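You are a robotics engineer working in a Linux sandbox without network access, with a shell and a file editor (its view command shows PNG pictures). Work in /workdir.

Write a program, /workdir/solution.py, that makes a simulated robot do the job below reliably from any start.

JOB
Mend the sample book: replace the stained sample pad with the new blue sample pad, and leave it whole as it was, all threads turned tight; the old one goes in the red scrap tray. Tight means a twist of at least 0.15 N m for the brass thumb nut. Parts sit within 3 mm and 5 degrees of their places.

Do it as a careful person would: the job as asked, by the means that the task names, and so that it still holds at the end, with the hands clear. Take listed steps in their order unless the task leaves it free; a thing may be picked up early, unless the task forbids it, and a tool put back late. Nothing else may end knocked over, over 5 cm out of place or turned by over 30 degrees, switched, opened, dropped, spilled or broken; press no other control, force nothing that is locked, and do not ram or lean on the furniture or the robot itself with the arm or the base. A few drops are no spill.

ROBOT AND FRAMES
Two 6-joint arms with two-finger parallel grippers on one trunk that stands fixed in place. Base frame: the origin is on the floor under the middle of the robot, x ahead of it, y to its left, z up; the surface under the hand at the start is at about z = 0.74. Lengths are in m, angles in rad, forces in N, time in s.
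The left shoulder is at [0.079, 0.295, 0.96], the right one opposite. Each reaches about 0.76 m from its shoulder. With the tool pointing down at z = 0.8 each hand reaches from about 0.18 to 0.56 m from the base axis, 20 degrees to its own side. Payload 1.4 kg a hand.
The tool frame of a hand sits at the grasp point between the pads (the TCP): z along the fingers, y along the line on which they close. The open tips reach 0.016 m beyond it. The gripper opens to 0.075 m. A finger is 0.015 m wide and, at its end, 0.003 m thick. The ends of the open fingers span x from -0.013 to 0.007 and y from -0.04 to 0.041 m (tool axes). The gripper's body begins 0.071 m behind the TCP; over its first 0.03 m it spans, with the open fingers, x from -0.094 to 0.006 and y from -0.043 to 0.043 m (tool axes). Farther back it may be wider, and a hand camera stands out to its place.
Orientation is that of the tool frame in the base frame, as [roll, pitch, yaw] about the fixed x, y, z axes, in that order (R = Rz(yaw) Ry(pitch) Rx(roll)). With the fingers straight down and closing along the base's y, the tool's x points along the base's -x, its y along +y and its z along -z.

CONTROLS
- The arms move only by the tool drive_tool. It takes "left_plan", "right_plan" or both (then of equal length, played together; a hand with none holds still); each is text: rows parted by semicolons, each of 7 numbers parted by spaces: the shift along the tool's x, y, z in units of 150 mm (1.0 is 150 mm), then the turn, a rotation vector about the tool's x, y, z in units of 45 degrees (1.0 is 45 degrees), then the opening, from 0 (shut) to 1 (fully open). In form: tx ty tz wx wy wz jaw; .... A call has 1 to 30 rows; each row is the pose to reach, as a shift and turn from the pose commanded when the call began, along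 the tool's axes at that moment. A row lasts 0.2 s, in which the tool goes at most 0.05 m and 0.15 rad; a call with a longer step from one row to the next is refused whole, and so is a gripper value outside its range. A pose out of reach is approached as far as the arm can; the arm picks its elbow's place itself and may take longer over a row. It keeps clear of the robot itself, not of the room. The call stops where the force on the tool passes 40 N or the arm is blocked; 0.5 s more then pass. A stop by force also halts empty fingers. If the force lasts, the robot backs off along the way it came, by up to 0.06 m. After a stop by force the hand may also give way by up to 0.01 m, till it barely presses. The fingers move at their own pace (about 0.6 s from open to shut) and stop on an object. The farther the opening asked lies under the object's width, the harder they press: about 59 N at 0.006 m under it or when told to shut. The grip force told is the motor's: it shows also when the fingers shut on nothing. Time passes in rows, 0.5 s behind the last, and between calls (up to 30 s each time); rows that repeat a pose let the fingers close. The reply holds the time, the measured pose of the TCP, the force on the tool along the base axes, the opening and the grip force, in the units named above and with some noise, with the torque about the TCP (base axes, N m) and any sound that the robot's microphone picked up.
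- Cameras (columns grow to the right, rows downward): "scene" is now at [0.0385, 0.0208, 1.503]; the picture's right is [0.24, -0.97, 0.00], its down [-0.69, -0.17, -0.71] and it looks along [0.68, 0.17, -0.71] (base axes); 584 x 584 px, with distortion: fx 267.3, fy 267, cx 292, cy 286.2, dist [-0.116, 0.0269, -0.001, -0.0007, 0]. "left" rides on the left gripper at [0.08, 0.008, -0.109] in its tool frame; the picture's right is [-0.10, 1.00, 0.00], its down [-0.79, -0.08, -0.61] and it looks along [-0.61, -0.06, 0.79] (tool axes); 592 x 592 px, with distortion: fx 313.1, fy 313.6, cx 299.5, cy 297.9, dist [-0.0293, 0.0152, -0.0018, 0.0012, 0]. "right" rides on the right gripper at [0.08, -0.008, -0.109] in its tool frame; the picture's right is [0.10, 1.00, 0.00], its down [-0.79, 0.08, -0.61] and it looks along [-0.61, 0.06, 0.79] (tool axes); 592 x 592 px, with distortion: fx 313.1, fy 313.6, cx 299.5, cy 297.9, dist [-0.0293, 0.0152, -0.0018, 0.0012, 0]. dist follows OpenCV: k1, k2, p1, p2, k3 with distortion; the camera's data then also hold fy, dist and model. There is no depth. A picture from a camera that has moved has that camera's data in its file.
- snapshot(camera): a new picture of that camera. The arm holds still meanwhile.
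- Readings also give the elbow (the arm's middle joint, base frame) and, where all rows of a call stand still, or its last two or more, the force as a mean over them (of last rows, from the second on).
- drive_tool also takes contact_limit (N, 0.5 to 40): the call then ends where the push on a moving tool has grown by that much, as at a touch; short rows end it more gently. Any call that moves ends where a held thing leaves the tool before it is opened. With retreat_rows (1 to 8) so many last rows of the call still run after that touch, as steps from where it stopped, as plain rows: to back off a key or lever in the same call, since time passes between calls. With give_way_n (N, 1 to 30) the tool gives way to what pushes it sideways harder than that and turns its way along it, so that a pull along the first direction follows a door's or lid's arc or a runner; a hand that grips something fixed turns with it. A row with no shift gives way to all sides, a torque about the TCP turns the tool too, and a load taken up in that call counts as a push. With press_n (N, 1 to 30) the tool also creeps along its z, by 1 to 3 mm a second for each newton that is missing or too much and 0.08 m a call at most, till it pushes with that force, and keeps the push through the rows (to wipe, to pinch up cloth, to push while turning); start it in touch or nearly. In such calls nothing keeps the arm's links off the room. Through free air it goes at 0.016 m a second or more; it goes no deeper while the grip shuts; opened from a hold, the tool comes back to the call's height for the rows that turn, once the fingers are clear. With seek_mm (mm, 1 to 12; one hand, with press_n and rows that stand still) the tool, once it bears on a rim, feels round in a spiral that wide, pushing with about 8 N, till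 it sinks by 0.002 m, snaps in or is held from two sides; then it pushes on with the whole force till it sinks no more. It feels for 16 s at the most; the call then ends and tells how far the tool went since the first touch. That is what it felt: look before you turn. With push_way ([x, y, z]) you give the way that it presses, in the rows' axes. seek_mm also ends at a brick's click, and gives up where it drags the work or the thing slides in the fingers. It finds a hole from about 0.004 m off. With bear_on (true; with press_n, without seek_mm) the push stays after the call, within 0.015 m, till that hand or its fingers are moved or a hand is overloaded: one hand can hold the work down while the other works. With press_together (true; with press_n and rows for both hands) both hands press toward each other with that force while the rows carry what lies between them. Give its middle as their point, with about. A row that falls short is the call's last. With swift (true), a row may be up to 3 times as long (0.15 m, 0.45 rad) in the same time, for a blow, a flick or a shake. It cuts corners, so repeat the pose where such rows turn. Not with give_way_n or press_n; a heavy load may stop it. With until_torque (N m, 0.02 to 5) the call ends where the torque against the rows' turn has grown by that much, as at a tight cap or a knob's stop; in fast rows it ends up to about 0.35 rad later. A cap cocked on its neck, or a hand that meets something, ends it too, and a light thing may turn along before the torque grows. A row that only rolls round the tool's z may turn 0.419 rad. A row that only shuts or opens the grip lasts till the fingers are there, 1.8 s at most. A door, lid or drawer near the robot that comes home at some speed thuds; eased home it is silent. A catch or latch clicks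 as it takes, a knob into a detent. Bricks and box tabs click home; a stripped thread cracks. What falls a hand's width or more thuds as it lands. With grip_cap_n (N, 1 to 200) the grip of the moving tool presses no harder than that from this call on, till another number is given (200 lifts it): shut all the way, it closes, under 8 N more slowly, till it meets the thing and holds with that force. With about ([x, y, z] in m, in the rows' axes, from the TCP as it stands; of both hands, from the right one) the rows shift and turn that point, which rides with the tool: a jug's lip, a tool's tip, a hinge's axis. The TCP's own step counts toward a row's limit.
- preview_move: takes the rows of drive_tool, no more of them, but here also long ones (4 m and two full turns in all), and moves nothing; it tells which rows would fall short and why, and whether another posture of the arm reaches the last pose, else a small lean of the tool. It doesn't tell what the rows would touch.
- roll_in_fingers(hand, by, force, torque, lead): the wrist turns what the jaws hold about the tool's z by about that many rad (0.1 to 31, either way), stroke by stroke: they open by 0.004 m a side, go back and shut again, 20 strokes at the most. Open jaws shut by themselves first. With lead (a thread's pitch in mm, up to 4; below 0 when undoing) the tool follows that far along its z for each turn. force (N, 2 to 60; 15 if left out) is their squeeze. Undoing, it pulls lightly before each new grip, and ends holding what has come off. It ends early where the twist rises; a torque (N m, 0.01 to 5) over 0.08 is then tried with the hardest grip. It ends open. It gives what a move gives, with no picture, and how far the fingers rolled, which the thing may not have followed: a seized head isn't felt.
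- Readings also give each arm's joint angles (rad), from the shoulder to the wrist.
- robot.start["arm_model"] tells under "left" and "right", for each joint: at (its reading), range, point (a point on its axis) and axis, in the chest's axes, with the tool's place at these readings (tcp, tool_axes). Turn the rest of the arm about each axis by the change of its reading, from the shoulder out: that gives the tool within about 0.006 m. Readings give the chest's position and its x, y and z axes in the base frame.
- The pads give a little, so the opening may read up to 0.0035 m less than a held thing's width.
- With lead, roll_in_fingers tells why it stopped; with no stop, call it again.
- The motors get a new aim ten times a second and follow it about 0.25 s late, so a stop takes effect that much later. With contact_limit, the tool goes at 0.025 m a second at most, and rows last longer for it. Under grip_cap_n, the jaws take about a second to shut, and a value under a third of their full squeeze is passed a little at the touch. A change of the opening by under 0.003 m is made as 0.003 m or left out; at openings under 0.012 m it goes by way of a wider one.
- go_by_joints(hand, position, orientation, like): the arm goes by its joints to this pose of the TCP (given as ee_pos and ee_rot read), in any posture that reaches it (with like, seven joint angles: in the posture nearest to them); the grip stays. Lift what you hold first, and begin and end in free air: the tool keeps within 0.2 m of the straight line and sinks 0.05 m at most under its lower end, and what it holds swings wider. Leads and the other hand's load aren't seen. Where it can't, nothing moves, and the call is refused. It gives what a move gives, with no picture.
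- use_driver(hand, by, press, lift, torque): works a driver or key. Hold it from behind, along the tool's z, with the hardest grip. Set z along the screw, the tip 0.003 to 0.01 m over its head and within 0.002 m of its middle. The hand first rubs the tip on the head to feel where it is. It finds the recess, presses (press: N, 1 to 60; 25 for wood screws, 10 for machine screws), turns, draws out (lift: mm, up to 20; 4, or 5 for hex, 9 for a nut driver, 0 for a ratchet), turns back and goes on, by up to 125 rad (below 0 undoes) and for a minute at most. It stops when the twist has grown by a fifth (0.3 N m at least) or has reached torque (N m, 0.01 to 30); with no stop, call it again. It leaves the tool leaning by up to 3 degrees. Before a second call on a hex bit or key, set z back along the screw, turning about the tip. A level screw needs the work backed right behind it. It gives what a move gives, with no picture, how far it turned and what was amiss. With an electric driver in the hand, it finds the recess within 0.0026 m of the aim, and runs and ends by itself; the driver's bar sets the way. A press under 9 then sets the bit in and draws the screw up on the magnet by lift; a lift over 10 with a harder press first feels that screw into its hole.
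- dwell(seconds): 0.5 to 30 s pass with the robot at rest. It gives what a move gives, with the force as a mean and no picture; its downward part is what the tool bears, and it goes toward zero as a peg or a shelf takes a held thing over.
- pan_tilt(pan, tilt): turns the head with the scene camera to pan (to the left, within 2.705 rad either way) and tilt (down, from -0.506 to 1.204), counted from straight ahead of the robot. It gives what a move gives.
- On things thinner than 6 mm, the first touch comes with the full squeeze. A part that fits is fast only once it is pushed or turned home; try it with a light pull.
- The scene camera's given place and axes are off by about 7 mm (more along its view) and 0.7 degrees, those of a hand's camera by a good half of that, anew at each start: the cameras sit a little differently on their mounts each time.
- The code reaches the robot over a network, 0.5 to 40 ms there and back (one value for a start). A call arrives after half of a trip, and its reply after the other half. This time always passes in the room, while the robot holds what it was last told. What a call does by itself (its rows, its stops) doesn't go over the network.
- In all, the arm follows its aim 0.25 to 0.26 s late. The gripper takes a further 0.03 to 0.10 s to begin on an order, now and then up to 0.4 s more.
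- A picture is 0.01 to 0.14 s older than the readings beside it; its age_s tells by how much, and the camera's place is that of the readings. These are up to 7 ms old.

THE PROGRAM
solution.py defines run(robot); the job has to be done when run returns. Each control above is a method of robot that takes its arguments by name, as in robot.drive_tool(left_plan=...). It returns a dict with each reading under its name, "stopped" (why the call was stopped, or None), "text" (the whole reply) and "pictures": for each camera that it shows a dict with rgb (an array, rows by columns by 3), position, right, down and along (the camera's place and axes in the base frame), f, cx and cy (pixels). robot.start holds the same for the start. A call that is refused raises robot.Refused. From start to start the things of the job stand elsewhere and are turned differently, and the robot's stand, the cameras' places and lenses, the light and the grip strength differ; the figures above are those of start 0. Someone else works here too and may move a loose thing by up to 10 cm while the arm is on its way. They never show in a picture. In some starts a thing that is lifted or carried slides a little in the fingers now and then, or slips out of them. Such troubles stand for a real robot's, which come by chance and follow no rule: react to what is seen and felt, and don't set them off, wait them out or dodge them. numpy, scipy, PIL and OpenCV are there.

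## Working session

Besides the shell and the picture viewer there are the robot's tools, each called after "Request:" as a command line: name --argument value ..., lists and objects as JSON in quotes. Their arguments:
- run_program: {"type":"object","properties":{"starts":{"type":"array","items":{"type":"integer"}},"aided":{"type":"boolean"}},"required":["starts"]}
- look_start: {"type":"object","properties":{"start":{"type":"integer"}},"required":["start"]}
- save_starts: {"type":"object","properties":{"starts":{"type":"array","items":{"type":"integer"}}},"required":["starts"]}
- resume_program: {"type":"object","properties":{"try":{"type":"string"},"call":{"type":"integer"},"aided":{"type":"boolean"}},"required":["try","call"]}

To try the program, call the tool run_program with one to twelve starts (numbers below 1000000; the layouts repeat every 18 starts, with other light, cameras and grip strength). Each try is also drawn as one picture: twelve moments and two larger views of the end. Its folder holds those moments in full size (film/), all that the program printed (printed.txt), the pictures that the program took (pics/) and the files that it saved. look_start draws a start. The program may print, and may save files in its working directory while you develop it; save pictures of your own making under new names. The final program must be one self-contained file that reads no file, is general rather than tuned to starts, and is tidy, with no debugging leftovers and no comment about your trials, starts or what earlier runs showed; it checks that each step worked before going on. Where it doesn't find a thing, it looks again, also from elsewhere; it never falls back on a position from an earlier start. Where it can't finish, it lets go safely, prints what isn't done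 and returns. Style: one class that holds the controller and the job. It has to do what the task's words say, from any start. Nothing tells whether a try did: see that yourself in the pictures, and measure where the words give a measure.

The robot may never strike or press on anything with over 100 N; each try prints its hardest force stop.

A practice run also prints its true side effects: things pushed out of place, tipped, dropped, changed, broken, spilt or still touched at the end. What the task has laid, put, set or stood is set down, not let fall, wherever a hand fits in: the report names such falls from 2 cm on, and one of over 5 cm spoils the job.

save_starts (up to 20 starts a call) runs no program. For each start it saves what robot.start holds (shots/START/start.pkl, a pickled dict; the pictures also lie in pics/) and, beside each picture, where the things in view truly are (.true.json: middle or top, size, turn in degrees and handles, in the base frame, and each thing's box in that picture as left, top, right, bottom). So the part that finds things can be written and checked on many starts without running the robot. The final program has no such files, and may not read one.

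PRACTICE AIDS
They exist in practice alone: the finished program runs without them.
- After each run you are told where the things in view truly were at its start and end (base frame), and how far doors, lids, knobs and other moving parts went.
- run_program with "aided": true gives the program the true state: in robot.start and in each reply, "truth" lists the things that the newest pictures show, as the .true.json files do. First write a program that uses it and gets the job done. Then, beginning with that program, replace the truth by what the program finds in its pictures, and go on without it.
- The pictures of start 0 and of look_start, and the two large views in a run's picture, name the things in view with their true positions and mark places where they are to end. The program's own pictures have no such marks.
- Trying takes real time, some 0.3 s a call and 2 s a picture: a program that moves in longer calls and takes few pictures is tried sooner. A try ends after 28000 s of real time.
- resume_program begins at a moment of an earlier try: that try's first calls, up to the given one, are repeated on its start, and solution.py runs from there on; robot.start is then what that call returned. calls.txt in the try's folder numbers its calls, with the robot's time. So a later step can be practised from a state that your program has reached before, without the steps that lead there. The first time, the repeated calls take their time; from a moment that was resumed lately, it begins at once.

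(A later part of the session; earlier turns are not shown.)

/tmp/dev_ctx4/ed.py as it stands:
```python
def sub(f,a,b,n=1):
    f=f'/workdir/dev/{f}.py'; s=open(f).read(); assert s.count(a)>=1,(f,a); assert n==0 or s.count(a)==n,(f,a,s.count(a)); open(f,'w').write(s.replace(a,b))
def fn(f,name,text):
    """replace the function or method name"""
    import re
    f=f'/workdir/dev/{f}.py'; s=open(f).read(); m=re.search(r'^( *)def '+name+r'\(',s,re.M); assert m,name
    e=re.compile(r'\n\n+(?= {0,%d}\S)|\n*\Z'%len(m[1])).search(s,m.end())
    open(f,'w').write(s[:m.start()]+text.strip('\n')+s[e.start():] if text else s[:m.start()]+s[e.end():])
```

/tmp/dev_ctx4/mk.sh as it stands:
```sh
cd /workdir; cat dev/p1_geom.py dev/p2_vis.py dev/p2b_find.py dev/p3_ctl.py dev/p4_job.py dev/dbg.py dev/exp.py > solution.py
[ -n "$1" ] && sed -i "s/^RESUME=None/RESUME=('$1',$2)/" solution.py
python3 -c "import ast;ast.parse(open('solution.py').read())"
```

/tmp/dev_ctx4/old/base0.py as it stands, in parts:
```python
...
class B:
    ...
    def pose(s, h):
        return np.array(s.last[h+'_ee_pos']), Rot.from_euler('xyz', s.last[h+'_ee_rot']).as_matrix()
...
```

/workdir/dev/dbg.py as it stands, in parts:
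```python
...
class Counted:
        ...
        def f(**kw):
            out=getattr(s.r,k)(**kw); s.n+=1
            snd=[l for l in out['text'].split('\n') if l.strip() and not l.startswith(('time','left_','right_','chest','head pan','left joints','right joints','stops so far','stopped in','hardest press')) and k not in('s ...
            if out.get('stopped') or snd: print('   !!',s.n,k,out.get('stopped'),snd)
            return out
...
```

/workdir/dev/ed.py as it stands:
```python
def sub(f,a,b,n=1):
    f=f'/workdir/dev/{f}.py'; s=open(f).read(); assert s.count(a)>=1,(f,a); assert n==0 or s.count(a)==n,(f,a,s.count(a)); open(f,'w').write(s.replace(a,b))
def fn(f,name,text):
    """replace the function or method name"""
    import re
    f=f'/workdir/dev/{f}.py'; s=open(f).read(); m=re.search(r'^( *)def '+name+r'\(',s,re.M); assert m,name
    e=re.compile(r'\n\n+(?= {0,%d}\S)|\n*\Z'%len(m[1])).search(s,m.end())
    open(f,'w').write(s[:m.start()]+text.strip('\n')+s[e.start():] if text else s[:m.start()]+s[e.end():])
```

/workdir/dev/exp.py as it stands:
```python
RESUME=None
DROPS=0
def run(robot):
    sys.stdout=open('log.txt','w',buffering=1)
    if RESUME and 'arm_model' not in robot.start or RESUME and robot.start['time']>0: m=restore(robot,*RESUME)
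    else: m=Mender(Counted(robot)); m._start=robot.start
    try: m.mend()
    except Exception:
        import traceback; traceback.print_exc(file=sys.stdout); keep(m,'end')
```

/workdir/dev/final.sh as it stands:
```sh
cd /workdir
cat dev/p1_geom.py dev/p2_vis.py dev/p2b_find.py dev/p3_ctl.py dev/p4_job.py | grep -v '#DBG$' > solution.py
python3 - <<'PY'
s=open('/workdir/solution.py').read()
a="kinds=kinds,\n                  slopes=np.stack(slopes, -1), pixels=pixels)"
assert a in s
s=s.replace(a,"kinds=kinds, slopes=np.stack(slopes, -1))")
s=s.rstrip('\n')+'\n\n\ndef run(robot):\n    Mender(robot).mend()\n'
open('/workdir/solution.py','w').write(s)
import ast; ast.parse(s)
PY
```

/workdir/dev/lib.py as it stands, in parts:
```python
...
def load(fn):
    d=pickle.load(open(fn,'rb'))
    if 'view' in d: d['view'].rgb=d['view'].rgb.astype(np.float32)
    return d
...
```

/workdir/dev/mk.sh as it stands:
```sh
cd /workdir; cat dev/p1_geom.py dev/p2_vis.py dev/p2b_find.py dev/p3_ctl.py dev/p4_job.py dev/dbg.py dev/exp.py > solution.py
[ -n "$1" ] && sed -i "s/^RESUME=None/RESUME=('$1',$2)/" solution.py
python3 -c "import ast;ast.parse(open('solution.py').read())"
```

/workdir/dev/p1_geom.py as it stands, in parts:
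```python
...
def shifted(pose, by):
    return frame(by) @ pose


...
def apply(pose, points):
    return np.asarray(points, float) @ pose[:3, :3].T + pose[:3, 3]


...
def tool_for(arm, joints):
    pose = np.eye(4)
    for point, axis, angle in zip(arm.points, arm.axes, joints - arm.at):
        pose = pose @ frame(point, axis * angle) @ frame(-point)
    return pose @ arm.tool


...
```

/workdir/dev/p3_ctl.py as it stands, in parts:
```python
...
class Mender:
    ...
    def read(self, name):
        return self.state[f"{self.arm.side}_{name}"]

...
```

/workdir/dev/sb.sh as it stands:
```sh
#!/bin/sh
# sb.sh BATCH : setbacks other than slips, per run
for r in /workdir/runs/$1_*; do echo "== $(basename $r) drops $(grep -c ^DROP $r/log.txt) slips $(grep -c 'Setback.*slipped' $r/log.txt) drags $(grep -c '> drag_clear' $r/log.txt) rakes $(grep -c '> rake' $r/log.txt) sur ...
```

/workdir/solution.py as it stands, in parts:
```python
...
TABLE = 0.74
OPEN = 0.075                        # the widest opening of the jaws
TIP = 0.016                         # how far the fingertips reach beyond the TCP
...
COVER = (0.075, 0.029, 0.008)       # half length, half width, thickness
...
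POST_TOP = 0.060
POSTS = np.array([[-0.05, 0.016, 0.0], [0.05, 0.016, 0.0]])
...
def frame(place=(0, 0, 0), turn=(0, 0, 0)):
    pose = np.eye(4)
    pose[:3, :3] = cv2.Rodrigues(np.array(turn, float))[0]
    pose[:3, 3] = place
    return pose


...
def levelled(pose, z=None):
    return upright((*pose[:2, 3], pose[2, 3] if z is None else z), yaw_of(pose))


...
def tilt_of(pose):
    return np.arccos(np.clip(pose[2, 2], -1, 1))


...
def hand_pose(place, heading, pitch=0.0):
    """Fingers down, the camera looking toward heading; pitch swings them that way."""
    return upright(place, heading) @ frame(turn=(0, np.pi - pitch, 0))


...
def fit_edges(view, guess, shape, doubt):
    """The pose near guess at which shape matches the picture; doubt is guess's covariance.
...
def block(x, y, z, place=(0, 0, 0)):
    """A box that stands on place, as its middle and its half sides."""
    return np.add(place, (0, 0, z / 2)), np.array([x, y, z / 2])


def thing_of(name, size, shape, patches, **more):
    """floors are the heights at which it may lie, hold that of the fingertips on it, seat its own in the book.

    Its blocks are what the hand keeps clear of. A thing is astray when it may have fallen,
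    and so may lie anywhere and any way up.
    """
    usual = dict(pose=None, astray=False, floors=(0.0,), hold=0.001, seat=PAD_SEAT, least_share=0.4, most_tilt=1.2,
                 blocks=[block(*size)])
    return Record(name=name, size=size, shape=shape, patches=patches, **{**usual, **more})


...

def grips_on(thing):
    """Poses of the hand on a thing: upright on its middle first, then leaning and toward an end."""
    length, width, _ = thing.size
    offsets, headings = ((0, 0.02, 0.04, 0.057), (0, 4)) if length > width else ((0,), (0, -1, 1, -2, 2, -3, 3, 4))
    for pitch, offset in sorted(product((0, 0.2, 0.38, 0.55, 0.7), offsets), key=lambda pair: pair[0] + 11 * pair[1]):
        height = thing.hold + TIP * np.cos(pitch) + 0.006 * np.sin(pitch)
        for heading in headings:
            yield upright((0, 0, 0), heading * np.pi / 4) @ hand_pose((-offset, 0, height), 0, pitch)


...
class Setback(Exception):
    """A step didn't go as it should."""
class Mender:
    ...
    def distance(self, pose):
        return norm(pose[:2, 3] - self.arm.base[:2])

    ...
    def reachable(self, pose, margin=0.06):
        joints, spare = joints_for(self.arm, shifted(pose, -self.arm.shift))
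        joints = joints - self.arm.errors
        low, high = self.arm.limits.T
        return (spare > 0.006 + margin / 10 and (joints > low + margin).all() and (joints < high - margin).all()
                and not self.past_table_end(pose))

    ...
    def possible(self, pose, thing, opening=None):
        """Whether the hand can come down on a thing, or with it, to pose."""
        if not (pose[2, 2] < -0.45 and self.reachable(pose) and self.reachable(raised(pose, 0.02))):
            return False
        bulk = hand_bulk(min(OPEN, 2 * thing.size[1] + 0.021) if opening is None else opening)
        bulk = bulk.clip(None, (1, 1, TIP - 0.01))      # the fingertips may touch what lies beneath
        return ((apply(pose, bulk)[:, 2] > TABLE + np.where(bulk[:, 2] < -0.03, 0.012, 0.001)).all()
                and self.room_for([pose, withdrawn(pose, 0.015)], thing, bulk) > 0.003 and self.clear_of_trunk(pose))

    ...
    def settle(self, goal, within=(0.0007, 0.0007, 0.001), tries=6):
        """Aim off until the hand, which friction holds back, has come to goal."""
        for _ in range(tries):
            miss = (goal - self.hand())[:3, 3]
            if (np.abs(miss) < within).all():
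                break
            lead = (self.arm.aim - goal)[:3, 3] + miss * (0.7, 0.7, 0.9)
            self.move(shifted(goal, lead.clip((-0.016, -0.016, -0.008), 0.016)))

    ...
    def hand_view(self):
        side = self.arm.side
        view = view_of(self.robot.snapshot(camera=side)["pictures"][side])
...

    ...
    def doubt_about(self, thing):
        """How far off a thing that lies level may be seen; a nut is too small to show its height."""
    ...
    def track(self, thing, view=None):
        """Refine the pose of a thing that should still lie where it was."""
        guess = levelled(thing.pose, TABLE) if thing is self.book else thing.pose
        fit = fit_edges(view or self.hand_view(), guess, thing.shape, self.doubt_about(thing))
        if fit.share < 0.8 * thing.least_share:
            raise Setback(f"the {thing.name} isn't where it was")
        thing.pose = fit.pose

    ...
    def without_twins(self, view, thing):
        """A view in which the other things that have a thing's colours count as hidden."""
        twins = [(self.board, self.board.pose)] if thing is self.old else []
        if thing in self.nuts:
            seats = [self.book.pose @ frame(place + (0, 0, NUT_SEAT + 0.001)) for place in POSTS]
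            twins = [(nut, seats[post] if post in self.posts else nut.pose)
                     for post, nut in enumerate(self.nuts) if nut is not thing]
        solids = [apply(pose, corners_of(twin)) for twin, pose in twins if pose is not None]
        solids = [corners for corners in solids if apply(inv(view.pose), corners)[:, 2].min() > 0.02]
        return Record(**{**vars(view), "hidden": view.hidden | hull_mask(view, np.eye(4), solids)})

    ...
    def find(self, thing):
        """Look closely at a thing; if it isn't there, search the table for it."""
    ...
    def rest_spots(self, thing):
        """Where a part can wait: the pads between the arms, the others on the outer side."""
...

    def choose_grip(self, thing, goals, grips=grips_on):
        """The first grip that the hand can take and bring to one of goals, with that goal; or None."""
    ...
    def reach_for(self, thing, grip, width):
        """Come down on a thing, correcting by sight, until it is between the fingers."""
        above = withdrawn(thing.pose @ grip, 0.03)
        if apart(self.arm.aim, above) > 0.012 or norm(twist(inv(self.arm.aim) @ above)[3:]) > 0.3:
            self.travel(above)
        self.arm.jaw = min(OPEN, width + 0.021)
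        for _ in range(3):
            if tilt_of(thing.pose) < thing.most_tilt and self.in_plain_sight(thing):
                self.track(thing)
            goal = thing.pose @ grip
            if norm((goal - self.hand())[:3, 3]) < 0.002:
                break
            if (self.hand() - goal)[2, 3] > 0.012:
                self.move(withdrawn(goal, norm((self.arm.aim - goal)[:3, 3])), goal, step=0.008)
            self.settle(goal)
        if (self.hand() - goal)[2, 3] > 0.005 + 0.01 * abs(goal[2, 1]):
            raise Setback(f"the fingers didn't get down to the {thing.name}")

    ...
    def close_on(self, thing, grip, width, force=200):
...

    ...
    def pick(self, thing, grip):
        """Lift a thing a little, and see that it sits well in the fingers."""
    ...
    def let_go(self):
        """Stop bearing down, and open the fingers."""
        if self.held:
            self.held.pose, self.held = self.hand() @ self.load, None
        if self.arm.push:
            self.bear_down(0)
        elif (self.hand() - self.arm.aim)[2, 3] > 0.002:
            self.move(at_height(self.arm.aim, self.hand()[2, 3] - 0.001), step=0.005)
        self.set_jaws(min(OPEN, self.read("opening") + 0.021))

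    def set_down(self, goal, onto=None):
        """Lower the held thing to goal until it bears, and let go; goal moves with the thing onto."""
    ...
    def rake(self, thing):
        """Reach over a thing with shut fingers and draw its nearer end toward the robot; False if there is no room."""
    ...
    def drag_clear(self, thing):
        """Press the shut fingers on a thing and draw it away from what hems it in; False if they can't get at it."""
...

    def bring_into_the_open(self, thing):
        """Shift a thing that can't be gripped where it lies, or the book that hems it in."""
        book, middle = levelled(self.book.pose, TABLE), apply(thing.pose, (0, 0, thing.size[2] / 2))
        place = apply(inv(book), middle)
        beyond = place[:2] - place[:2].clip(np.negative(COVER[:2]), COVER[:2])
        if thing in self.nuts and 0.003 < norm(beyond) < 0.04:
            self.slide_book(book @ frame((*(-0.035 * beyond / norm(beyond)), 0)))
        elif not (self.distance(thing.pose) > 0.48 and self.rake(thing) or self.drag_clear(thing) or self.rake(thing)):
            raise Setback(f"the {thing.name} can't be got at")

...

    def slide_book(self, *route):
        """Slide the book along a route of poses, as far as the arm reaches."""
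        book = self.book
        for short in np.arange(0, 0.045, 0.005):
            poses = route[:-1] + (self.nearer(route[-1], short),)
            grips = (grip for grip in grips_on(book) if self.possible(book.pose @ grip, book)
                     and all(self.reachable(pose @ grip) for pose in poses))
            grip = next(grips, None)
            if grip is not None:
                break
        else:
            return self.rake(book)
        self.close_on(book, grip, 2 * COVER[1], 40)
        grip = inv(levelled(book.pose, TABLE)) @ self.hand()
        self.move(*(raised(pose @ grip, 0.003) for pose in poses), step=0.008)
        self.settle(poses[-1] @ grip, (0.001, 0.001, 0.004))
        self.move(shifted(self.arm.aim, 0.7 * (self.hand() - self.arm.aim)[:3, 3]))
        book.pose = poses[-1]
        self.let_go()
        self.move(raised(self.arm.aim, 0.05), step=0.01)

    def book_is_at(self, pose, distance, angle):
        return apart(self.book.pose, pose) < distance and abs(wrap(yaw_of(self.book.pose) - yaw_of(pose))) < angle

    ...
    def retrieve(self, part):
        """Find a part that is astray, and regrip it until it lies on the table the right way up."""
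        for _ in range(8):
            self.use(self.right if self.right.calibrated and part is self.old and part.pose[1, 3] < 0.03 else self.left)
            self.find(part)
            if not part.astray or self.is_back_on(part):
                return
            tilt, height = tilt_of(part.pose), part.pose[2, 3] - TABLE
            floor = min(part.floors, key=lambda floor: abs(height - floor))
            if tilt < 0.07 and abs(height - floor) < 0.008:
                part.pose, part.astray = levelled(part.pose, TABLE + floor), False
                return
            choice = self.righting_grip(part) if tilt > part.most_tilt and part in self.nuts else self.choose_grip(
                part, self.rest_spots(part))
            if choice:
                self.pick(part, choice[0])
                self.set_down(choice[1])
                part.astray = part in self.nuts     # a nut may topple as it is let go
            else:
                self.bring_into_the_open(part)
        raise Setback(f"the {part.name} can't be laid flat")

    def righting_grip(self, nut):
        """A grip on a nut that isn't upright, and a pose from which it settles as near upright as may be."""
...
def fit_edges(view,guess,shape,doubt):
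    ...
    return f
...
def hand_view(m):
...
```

```bash
cd /workdir; n=$(grep -n "^DROP" runs/038_start208/log.txt | tail -1 | cut -d: -f1); tail -n +$n runs/038_start208/log.txt | grep -v "    fit" | head -36 | cut -c1-260; echo ......; n=$(grep -n "^DROP" runs/038_start209/log.txt | tail -1 | cut -d: -f1); tail -n +$n runs/038_start209/log.txt | grep -v "    fit\| > find" | head -34 | cut -c1-170
python3 - <<'EOF'
import cv2,glob,re,numpy as np
ims=[]
for r in ('208','209'):
    P=sorted(glob.glob(f'/workdir/runs/038_start{r}/pics/*left*.png')+glob.glob(f'/workdir/runs/038_start{r}/pics/*left*.jpg'),key=lambda s:int(re.findall(r'(\d+)_left',s)[-1]))
    ims+=[cv2.imread(P[-1] if r=='208' else P[-2])]
F=sorted(glob.glob('/workdir/runs/038_start208/film/*')); print(F[-3:]); ims.insert(0,cv2.resize(cv2.imread([f for f in F if f.endswith(('png','jpg'))][11]),(592,592)))
cv2.imwrite('/tmp/a.png',cv2.resize(np.hstack(ims),None,fx=.8,fy=.8,interpolation=cv2.INTER_AREA))
EOF
```

```text
DROP cover [339. 174. 815.] book [ 23. -43.  74.]
Setback: the cover slipped out of the fingers.
SETBACK 760 ['mend:1840', 'work:1757', 'put_on:1513', 'carry:1954', 'carry:944', 'move:913', 'fake:1952', 'check_load:895']
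 > free_hand  761
   open t1195 [339.8 172.5 833.9] e [-1.3  0.2 -0.4] -0.1 Fz -0.7 Tz 0.03 o 0.0211 0.0   front [344, 214, 772] -100 43 | sampl [386, 187, 770] -104 0
   open t1202 [292.9 359.5 939.9] e [ 0.4  0.1 -0.1] -0.1 Fz 0.9 Tz 0.02 o 0.0748 0.0   brass [333, 352, 747] 1 0 | sampl [386, 187, 770] -104 0
CHECKPOINT retrieve cover 767 t1203
 > find cover 767
    solid cover 0.84 [346.3 213.1 772.9] -101 39
      solid10 truth [([344, 214, 772], -100.0, 43)]
    solid cover 0.94 [343.6 212.8 773.3] 80 135
      solid11 truth [([344, 214, 772], -100.0, 43)]
 > pick cover 786
   !! 790 drive_tool stopped in row 5 (left hand): the force on the tool passed its limit at 40 N (the readings are from after the stop); the commanded pose is now the measured one []
Setback: the left arm stopped short: stopped in row 5 (left hand): the force on the tool passed its limit at 40 N (the readings are from after the stop); the commanded pose is now the measured one.
SETBACK 791 ['mend:1840', 'work:1747', 'retrieve:1813', 'pick:1265', 'close_on:1254', 'reach_for:1243', 'move:913', 'drive:1927', 'drive:887']
 > free_hand  792
   open t1249 [339.3 258.4 782.1] e [0.1 0.1 0. ] -0.0 Fz 0.3 Tz 0.11 o 0.0748 0.1   front [344, 214, 772] -100 43 | sampl [386, 187, 770] -104 0
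   open t1259 [292.3 358.9 940.2] e [-0.2 -0.5  0.2] -0.4 Fz -1.4 Tz 0.0 o 0.0748 0.0   brass [333, 352, 747] 1 0 | sampl [386, 187, 770] -104 0
CHECKPOINT retrieve cover 799 t1260
 > find cover 799
    solid cover 0.91 [346.  212.2 777.3] -97 38
      solid12 truth [([344, 214, 772], -100.0, 43)]
 > pick cover 809
   !! 817 drive_tool stopped in row 1 (left hand): the force on the tool passed its limit at 48 N (the readings are from after the stop); the commanded pose is now the measured one []
Setback: the left arm stopped short: stopped in row 1 (left hand): the force on the tool passed its limit at 48 N (the readings are from after the stop); the commanded pose is now the measured one.
SETBACK 818 ['mend:1840', 'work:1747', 'retrieve:1813', 'pick:1265', 'close_on:1254', 'reach_for:1244', 'settle:953', 'move:913', 'drive:1927', 'drive:887']
 > free_hand  819
   open t1291 [338.7 257.5 781.9] e [ 0.1 -0.1 -0.1] 0.1 Fz 3.8 Tz 0.05 o 0.0748 0.2   front [344, 214, 772] -100 43 | sampl [386, 187, 770] -104 0
   open t1301 [293.4 359.2 938.8] e [ 0.9 -0.2 -1.2] -0.3 Fz -1.0 Tz -0.02 o 0.0748 0.1   brass [333, 352, 747] 1 0 | sampl [386, 187, 770] -104 0
CHECKPOINT retrieve cover 826 t1302
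 > find cover 826
    solid cover 0.93 [345.9 212.5 776.5] 82 40
      solid13 truth [([344, 214, 772], -100.0, 43)]
 > pick cover 836
   !! 842 drive_tool stopped in row 1 (left hand): the force on the tool passed its limit at 47 N (the readings are from after the stop); the commanded pose is now the measured one []
......
DROP cover [361. 196. 815.] book [ 21. -22.  75.]
Setback: the cover slipped out of the fingers.
SETBACK 627 ['mend:1840', 'work:1752', 'take_off:1472', 'lift_off:1489', 'carry:1954', 'carry:944', 'move:913', 'fake:1952', 'check_load:895']
 > free_hand  628
   open t810 [360.3 196.4 829.6] e [-0.1 -0.1  0. ] -0.2 Fz 0.1 Tz 0.03 o 0.0209 0.1   stain [386, 213, 778] -102 0 | sampl [386, 213, 770] -103 0
   open t818 [292.8 359.5 938.9] e [ 0.3 -0.1 -1.1] -0.0 Fz -0.4 Tz 0.0 o 0.0749 0.1   brass [322, 367, 747] 84 0 | sampl [386, 213, 770] -103 0
CHECKPOINT retrieve cover 634 t818
    solid cover 0.81 [342.7 209.6 767.3] 78 61
      solid6 truth [([341, 212, 767], -102.0, 59)]
 > drag_clear cover 641
   shut t836 [348.3 166.5 931.1] e [0.8 1.  0.7] -0.0 Fz -0.1 Tz 0.01 o 0.0 41.6   stain [386, 213, 778] -102 0 | sampl [386, 213, 770] -103 0
   drag t852 [333.2 209.5 777.5] e [-5.4  1.4 -9. ] 0.2 Fz -0.4 Tz -0.03 o 0.0 42.0   front [348, 210, 767] -101 60 | sampl [390, 212, 770] -101 0
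   drag t854 [318.9 212.5 770.3] e [-4.4  0.4 -7.2] -0.0 Fz -3.7 Tz -0.11 o 0.0 41.7   front [348, 210, 767] -101 60 | sampl [390, 212, 770] -101 0
   drag t856 [303.6 217.4 763. ] e [-4.6  1.2 -7.3] 0.1 Fz -1.3 Tz 0.01 o 0.0 42.4   front [348, 210, 767] -101 60 | sampl [390, 212, 770] -101 0
   open t864 [319.5 249.9 878.2] e [-1.  -0.6 -1.2] -0.2 Fz -0.5 Tz 0.02 o 0.0749 0.0   front [348, 210, 767] -101 60 | sampl [390, 212, 770] -101 0
    solid cover 0.89 [347.3 207.2 768.5] -101 119
      solid7 truth [([348, 210, 767], -101.0, 60)]
    solid cover 0.78 [348.6 206.7 767.2] 79 119
      solid8 truth [([348, 210, 767], -101.0, 60)]
 > drag_clear cover 680
   shut t895 [339.5 176.9 880.5] e [-0.7  0.2  0.4] -0.0 Fz -0.8 Tz 0.02 o 0.0 39.8   front [348, 210, 767] -101 60 | sampl [390, 212, 770] -101 0
   drag t912 [322.  212.  774.6] e [-12.5   2.8  -9.2] -0.2 Fz -1.3 Tz -0.03 o 0.0 40.0   front [350, 209, 767] -100 58 | sampl [394, 211, 770] -100 0
   drag t914 [307.2 217.1 766.2] e [-12.1   3.8  -8.4] -0.1 Fz -0.1 Tz 0.03 o 0.0 40.3   front [350, 209, 767] -100 58 | sampl [394, 211, 770] -100 0
   drag t915 [292.5 221.2 759.2] e [-11.6   3.8  -7. ] -0.3 Fz -0.8 Tz -0.03 o 0.0 40.6   front [350, 209, 767] -100 58 | sampl [394, 211, 770] -100 0
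   open t925 [325.4 246.7 879.2] e [-1.1 -1.4 -0.8] 0.2 Fz -0.1 Tz 0.06 o 0.0749 0.1   front [350, 209, 767] -100 58 | sampl [394, 211, 770] -100 0
    solid cover 0.90 [350.4 207.  767.5] -100 122
      solid9 truth [([350, 209, 767], -100.0, 58)]
 > drag_clear cover 711
   shut t937 [305.5 186.1 879.3] e [-0.6  0.8 -0.8] 0.2 Fz 0.0 Tz -0.05 o 0.0 43.7   front [350, 209, 767] -100 58 | sampl [394, 211, 770] -100 0
   drag t951 [311.4 216.9 766. ] e [-16.9   4.1  -9.9] -0.7 Fz 0.5 Tz -0.03 o 0.0 43.3   front [351, 209, 766] -99 54 | sampl [397, 211, 770] -99 0
   drag t953 [297.6 221.6 757.7] e [-15.5   4.7  -8.3] -0.7 Fz 2.6 Tz -0.06 o 0.0 42.7   front [351, 209, 766] -99 54 | sampl [397, 211, 770] -99 0
   drag t955 [296.5 222.2 757.3] e [-1.4  1.2 -0.4] -0.4 Fz 5.1 Tz -0.03 o 0.0 43.0   front [351, 209, 766] -99 54 | sampl [397, 211, 770] -99 0
   open t964 [329.1 246.5 879.3] e [ 0.2 -1.4 -0.3] -0.1 Fz -0.6 Tz 0.04 o 0.0749 0.1   front [351, 209, 766] -99 54 | sampl [397, 211, 770] -99 0
    solid cover 0.90 [351.2 207.7 766.9] 81 56
['/workdir/runs/038_start208/film/09_1275s.png', '/workdir/runs/038_start208/film/10_1568s.png', '/workdir/runs/038_start208/film/11_1833s.png']
```

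View /tmp/a.png

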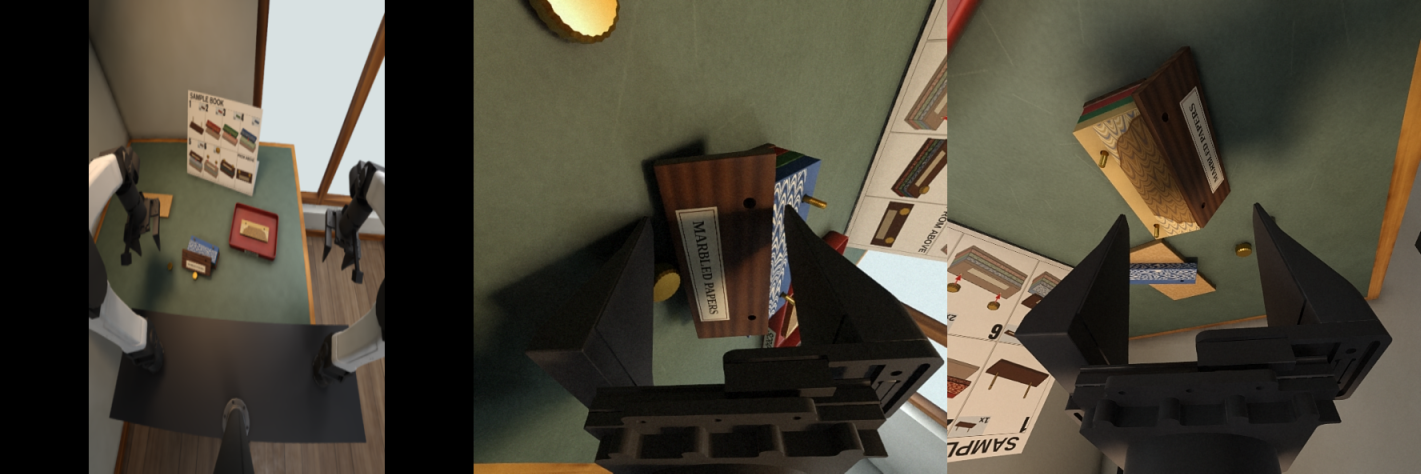

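```bash
cd /workdir; cat > /tmp/q.py <<'EOF'
exec(open('/workdir/dev/lib.py').read())
import pickle
d=pickle.load(open('/workdir/runs/038_start208/ck_799.pkl','rb')); arm=d['simple']['left']
L=np.loadtxt('/workdir/runs/038_start208/lag.txt')
print(np.degrees(arm.limits.T).round())
for r in L[(L[:,0]>=809)&(L[:,0]<=820)]:
    h=shifted(tool_for(arm,r[7:13]+arm.errors),arm.shift)
    tips=apply(h,[[0,.039,.016],[0,-.039,.016]])
    print(int(r[0]),'q',np.degrees(r[7:13]).round(),'lag',np.degrees(r[7:13]-r[1:7]).round(1),'F',r[13:16],'T',r[16:19],'z',h[:3,2].round(2),'tips',(tips*1e3).round().tolist())
EOF
cd /tmp; python3 q.py; sed -n '/CHECKPOINT retrieve cover 799/,/SETBACK 818/p' /workdir/runs/038_start208/log.txt | grep "fit" | cut -c1-130
```

```text
[[ -68.  -88.    2.  -88.    2. -118.]
 [  68.  118.  175.   88.  178.  118.]]
811 q [ 21.   8. 173. -43.  95. -81.] lag [ 0.  -0.3  0.1  0.2  0.1 -0. ] F [ 0.2 -1.1  1.6] T [0.06 0.   0.01] z [ 0.67 -0.17 -0.73] tips [[362.0, 252.0, 815.0], [305.0, 259.0, 762.0]]
813 q [ 19.  19. 170. -50.  93. -82.] lag [-0.2 -1.7  0.7  1.4  0.  -0.1] F [-8.2 -1.5 14.5] T [0.09 0.78 0.12] z [ 0.66 -0.17 -0.73] tips [[379.0, 252.0, 796.0], [321.0, 259.0, 743.0]]
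814 q [ 20.  20. 170. -51.  94. -82.] lag [ 0.2 -2.2  1.4  1.2  0.6 -0.2] F [-11.5  -1.1  18.8] T [0.15 0.97 0.14] z [ 0.66 -0.16 -0.73] tips [[378.0, 252.0, 796.0], [321.0, 259.0, 743.0]]
815 q [ 20.  20. 170. -51.  94. -82.] lag [ 0.5 -2.6  2.1  0.8  1.1 -0.2] F [-17.3  -2.1  26.9] T [0.19 1.42 0.21] z [ 0.66 -0.16 -0.73] tips [[378.0, 251.0, 796.0], [321.0, 258.0, 743.0]]
816 q [ 20.  20. 170. -51.  95. -82.] lag [ 0.6 -3.   2.7  0.6  1.3 -0.1] F [-20.2  -1.2  28.9] T [0.13 1.45 0.14] z [ 0.66 -0.16 -0.73] tips [[378.0, 251.0, 795.0], [321.0, 258.0, 742.0]]
820 q [ 20.  20. 170. -52.  95. -82.] lag [-0.1  0.  -0.  -0.  -0.1  0. ] F [-2.5 -0.7  3.8] T [0.04 0.01 0.05] z [ 0.67 -0.15 -0.73] tips [[378.0, 251.0, 797.0], [321.0, 259.0, 744.0]]
    fit283 cover share 0.70 n 49 at [346.8 211.8 768. ] -100.2 moved [-0.6 -5.1 -3.9] [ 5.5 -1.  -3. ]
    fit284 cover share 0.87 n 61 at [347.7 213.  768.5] -100.2 moved [-1.8 -4.1 -3.9] [ 5.5 -0.7 -3.3]
    fit285 cover share 0.75 n 53 at [346.6 213.6 768.1] -100.3 moved [-2.3 -5.2 -3.4] [ 4.7 -0.8 -3.3]
    fit286 cover share 0.46 n 32 at [351.9 215.3 775.3] 79.8 moved [ 4.  -3.3 -0.7] [-4.9  0.8 -3.2]
    fit287 cover share 0.49 n 34 at [347.8 213.2 768.4] 79.4 moved [ 2.   4.1 -4. ] [-5.8  1.3 -3.3]
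    fit288 cover share 0.46 n 32 at [345.7 207.3 776.3] 79.6 moved [-4.8  0.6  2.7] [-3.3  1.7 -2.7]
    fit289 cover share 0.84 n 59 at [347.  214.  770.4] -100.1 moved [-0.7  0.7  2. ] [-0.2 -0.2  0.3]
```

```bash
cd /workdir; python3 - <<'EOF'
import glob,numpy as np
M=[]
for r in sorted(glob.glob('runs/03[12578]_*/lag.txt')):
    L=np.loadtxt(r); F=np.linalg.norm(L[:,13:16],axis=1)
    M.append((F[L[:,0]<45].max(),np.percentile(F,50),np.percentile(F,80)))
print(np.percentile(M,[50,90,100],axis=0).round(1))
EOF
cat > /tmp/e1.py <<'EOF'
from ed import *
sub('p3_ctl','''        """Aim off until the hand, which friction holds back, has come to goal."""''','''        """Aim off until the hand, which friction holds back, has come to goal or bears on something."""''')
sub('p3_ctl','if (np.abs(miss) < within).all():','if (np.abs(miss) < within).all() or norm(self.read("contact_force")) > 20:')
sub('p3_ctl','''        fit = fit_edges(view or self.hand_view(), guess, thing.shape, self.doubt_about(thing))
''','''        view = self.without_twins(view or self.hand_view(), thing)
        fit = fit_edges(view, guess, thing.shape, self.doubt_about(thing))
''')
sub('p3_ctl','''        """A view in which the other things that have a thing's colours count as hidden."""
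        twins = [(self.board, self.board.pose)] if thing is self.old else []
''','''        """A view in which what might be taken for a thing counts as hidden."""
        twins = [(self.board, self.board.pose)] if thing is self.old else []
        if thing is self.book:
            twins = [(part, part.pose) for part in self.things if part.astray]
''')
fn('p3_ctl','bring_into_the_open','''
    def bring_into_the_open(self, thing):
        """Shift a thing that can't be gripped where it lies, or the book that hems it in."""
        if thing in self.nuts and self.draw_book_from(thing):
            return
        if not (self.distance(thing.pose) > 0.48 and self.rake(thing) or self.drag_clear(thing) or self.rake(thing)):
            raise Setback(f"the {thing.name} can't be got at")
''')
sub('p4_job','''    def slide_book(self, *route):
''','''    def book_grips(self):
        """Grips on the book, each with the width that it takes: across it, or else on a bare post."""
        for grip in grips_on(self.book):
            yield grip, 2 * COVER[1]
        if self.cover not in self.stack:
            for heading, place in product(np.pi / 4 * np.array([2, -2, 1, -1, 3, -3, 0, 4]), POSTS):
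                yield hand_pose(place + (0, 0, POST_TOP - 0.01 + TIP), heading), 0.006

    def slide_book(self, *route):
''')
sub('p4_job','''            grips = (grip for grip in grips_on(book) if self.possible(book.pose @ grip, book)
                     and all(self.reachable(pose @ grip) for pose in poses))
            grip = next(grips, None)
''','''            grips = ((grip, width) for grip, width in self.book_grips()
                     if self.possible(book.pose @ grip, book, opening_for(width))
                     and all(self.reachable(pose @ grip) for pose in poses))
            grip, width = next(grips, (None, None))
''')
sub('p4_job','self.close_on(book, grip, 2 * COVER[1], 40)','self.close_on(book, grip, width, 40)')
sub('p4_job','''    def book_is_at(self''','''    def draw_book_from(self, thing):
        """Slide the book away from a thing that lies right beside it or leans on it; False if it does neither."""
        book = levelled(self.book.pose, TABLE)
        middle = apply(inv(book) @ thing.pose, (0, 0, thing.size[2] / 2))[:2]
        way = np.r_[middle.clip(np.negative(COVER[:2]), COVER[:2]) - middle, 0]
        if not 0.003 < norm(way) < 0.04:
            return False
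        self.slide_book(book @ frame((thing.size[1] + 0.023) * way / norm(way)))
        self.find(self.book)
        return True

    def book_is_at(self''')
sub('p2b_find','''def grips_on(thing):''','''def opening_for(width):
    return min(OPEN, width + 0.021)


def grips_on(thing):''')
sub('p3_ctl','min(OPEN, 2 * thing.size[1] + 0.021)','opening_for(2 * thing.size[1])')
sub('p3_ctl','min(OPEN, width + 0.021)','opening_for(width)')
sub('p3_ctl','min(OPEN, self.read("opening") + 0.021)','opening_for(self.read("opening"))')
sub('p2b_find','''    and so may lie anywhere and any way up.
''','''    and so may lie anywhere and any way up; misses counts the vain grabs at it since.
''')
sub('p2b_find','''                 blocks=[block(*size)])''','''                 blocks=[block(*size)], misses=0)''')
sub('p4_job','''            choice = self.righting_grip(part) if tilt > part.most_tilt and part in self.nuts else self.choose_grip(
                part, self.rest_spots(part))
            if choice:
                self.pick(part, choice[0])
                self.set_down(choice[1])
                part.astray = part in self.nuts     # a nut may topple as it is let go
            else:
                self.bring_into_the_open(part)
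        raise Setback(f"the {part.name} can't be laid flat")
''','''            if not (abs(part.pose[2, 1]) > 0.5 and self.draw_book_from(part)):
                self.lay_flat(part)
        raise Setback(f"the {part.name} can't be laid flat")

    def lay_flat(self, part):
        """Lay a tilted part on the table; if it can't be gripped as it lies, shift it."""
        toppled = part in self.nuts and tilt_of(part.pose) > part.most_tilt
        choice = self.righting_grip(part) if toppled else self.choose_grip(part, self.rest_spots(part))
        if choice and part.misses < 2:
            part.misses += 1
            self.pick(part, choice[0])
            part.misses = 0
            self.set_down(choice[1])
            part.astray = part in self.nuts     # a nut may topple as it is let go
        else:
            part.misses = 0
            self.bring_into_the_open(part)
''')
EOF
cd dev; PYTHONPATH=. python3 /tmp/e1.py; cd ..; sh dev/mk.sh 038_start209 634; grep -n "^DROPS\|^RESUME" solution.py
```

```text
[[12.   2.7  7. ]
 [15.3  2.9  7.7]
 [16.7  5.5  9.3]]
1968:DROPS=0; _rng=np.random.default_rng(); _left={}
1988:RESUME=('038_start209',634)
1989:DROPS=0
```

Request:
resume_program --try "038_start209" --call 634 --aided true

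```text
start 209: the program ran to its end; ended at 1879 s after 744 calls; force stops 0; side effects: none; picture: runs/039_start209/film.png
truly, at the start (base frame, m): sample book middle [0.524, 0.238, 0.77], turned -43.0 degrees; red sample pad middle [0.524, 0.238, 0.754], turned -43.0 degrees; green sample pad middle [0.524, 0.238, 0.766], turned -43.0 degrees; blue sample pad middle [0.523, 0.393, 0.758], turned -29.0 degrees; front cover middle [0.524, 0.238, 0.788], turned -43.0 degrees; brass thumb nut middle [0.498, 0.284, 0.799], turned -43.0 degrees; brass thumb nut middle [0.571, 0.216, 0.799], turned -43.0 degrees; stained sample pad middle [0.524, 0.238, 0.778], turned -43.0 degrees; scrap tray top [0.484, -0.058, 0.744], turned -84.0 degrees; spare pad board middle [0.512, 0.429, 0.746], turned -89.0 degrees; red scrap tray middle [0.484, -0.058, 0.755], turned -84.0 degrees
truly, at the end (base frame, m): sample book middle [0.52, 0.235, 0.77], turned -43.0 degrees; red sample pad middle [0.519, 0.235, 0.754], turned -43.0 degrees; green sample pad middle [0.52, 0.236, 0.766], turned -42.0 degrees; blue sample pad middle [0.521, 0.235, 0.778], turned -42.0 degrees; front cover middle [0.52, 0.235, 0.788], turned -43.0 degrees; brass thumb nut middle [0.494, 0.281, 0.799], turned -155.0 degrees; brass thumb nut middle [0.568, 0.213, 0.799], turned 31.0 degrees; stained sample pad middle [0.484, -0.057, 0.75], turned -84.0 degrees; scrap tray top [0.484, -0.058, 0.744], turned -84.0 degrees; spare pad board middle [0.512, 0.429, 0.746], turned -89.0 degrees; red scrap tray middle [0.484, -0.058, 0.755], turned -84.0 degrees
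```

```bash
cd /workdir; sh dev/sb.sh 039; grep -v "fit.* cover\| > find" runs/039*/log.txt | head -30 | cut -c1-170
```

```text
== 039_start209 drops 0 slips 0 drags 1 rakes 0 surveys 0 The sample book is mended.
CHECKPOINT retrieve cover 635 t819
    solid cover 0.81 [343.3 210.2 766.2] -102 61
      solid1 truth [([341, 212, 767], -102.0, 59)]
 > slide_book  642
    fit007 book share 0.91 n 25 at [387.2 213.2 740.8] -101.7 moved [-2.1  0.7  0.8] [ 0.  -0.1  0.6]
    fit008 book share 0.87 n 21 at [387.2 213.6 740.6] -101.8 moved [-0.4 -0.1  0.6] [ 0.   0.  -0.1]
   shut t844 [411.3 258.5 804.4] e [-0.6 -1.3  0.4] -0.3 Fz 2.0 Tz -0.08 o 0.0038 56.5   stain [386, 213, 778] -102 0 | sampl [386, 212, 770] -103 0
   open t849 [462.3 245.2 805.3] e [-0.2  0.8 -0.3] -0.1 Fz -0.4 Tz 0.01 o 0.0251 0.1   stain [427, 207, 778] -114 0 | sampl [427, 206, 770] -114 0
   open t854 [435.5 199.7 861.6] e [-1.4 -0.5 -1.4] -0.0 Fz -0.1 Tz -0.01 o 0.0749 0.0   stain [427, 207, 778] -114 0 | sampl [427, 206, 770] -114 0
    fit009 book share 0.83 n 52 at [428.4 205.4 741.2] -113.2 moved [-0.9 -0.9  1.2] [ 0.2  0.  -1.2]
    fit010 book share 0.30 n 11 at [475.3 387.6 740.2] -88.1 moved [-3.3  2.5  0.2] [ 0.1 -0.1 -0.1]
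    fit011 book share 0.25 n 16 at [434.4 204.7 740.7] -108.1 moved [-3.9 -3.4  0.7] [-0.1  0.1 -5.7]
    solid cover 0.93 [342.1 208.8 746.8] 73 3
      solid2 truth [([343, 211, 744], -107.0, 0)]
CHECKPOINT take_off stained pad 666 t870
    fit018 book share 0.82 n 51 at [428.3 206.6 740.8] -113.0 moved [-1.1 -0.5  0.8] [ 0.2 -0.  -1. ]
    fit019 book share 0.13 n 5 at [464.1 388.6 740.1] -80.2 moved [-3.2  0.3  0.1] [-0.  -0.  -0.2]
    fit020 book share 0.82 n 51 at [428.3 206.6 740.9] -113.0 moved [-1.  -0.5 -0.3] [ 0.1 -0.   0.2]
 > slide_book  668
    fit021 book share 0.87 n 38 at [427.8 205.4 740.2] -113.3 moved [ 1.3 -0.   0.2] [-0.1 -0.2 -0.3]
    fit022 book share 0.89 n 29 at [428.  205.9 740.2] -113.2 moved [-0.6 -0.   0.2] [-0.  -0.1  0.1]
   shut t884 [427.6 205.1 780.3] e [ 0.6 -0.3  1.6] 0.0 Fz 0.5 Tz -0.03 o 0.0559 33.6   sampl [427, 206, 770] -114 0 | sampl [427, 206, 770] -114 0
   open t890 [389.4 221.  780.1] e [-0.6 -0.7 -0.8] -0.2 Fz -1.0 Tz 0.0 o 0.0749 0.0   sampl [389, 221, 770] -105 0 | sampl [389, 221, 770] -105 0
    fit023 book share 0.74 n 44 at [389.3 221.9 740.6] -103.4 moved [ 0.3 -0.6  0.6] [ 0.1 -0.   0.6]
    fit024 book share 0.26 n 11 at [501.4 321.4 740.1] 151.9 moved [-1.5 -4.6  0.1] [ 0.  -0.1 -0.1]
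    fit025 book share 0.74 n 44 at [389.3 221.9 740.6] -103.4 moved [ 0.3 -0.6  0.6] [ 0.1 -0.  -0. ]
    fit026 book share 0.89 n 39 at [389.2 220.  740.3] -103.8 moved [1.8 0.3 0.3] [-0.  -0.3 -0.4]
    fit027 book share 0.82 n 29 at [388.7 220.  740. ] -103.7 moved [ 0.2 -0.5 -0. ] [ 0.  -0.2  0. ]
   shut t905 [389.2 219.8 792.7] e [0.5 1.1 1.6] -0.1 Fz 0.0 Tz -0.01 o 0.0551 55.9   stain [389, 222, 778] -104 0 | sampl [389, 221, 770] -105 0
 > lift_off stained pad 691
```

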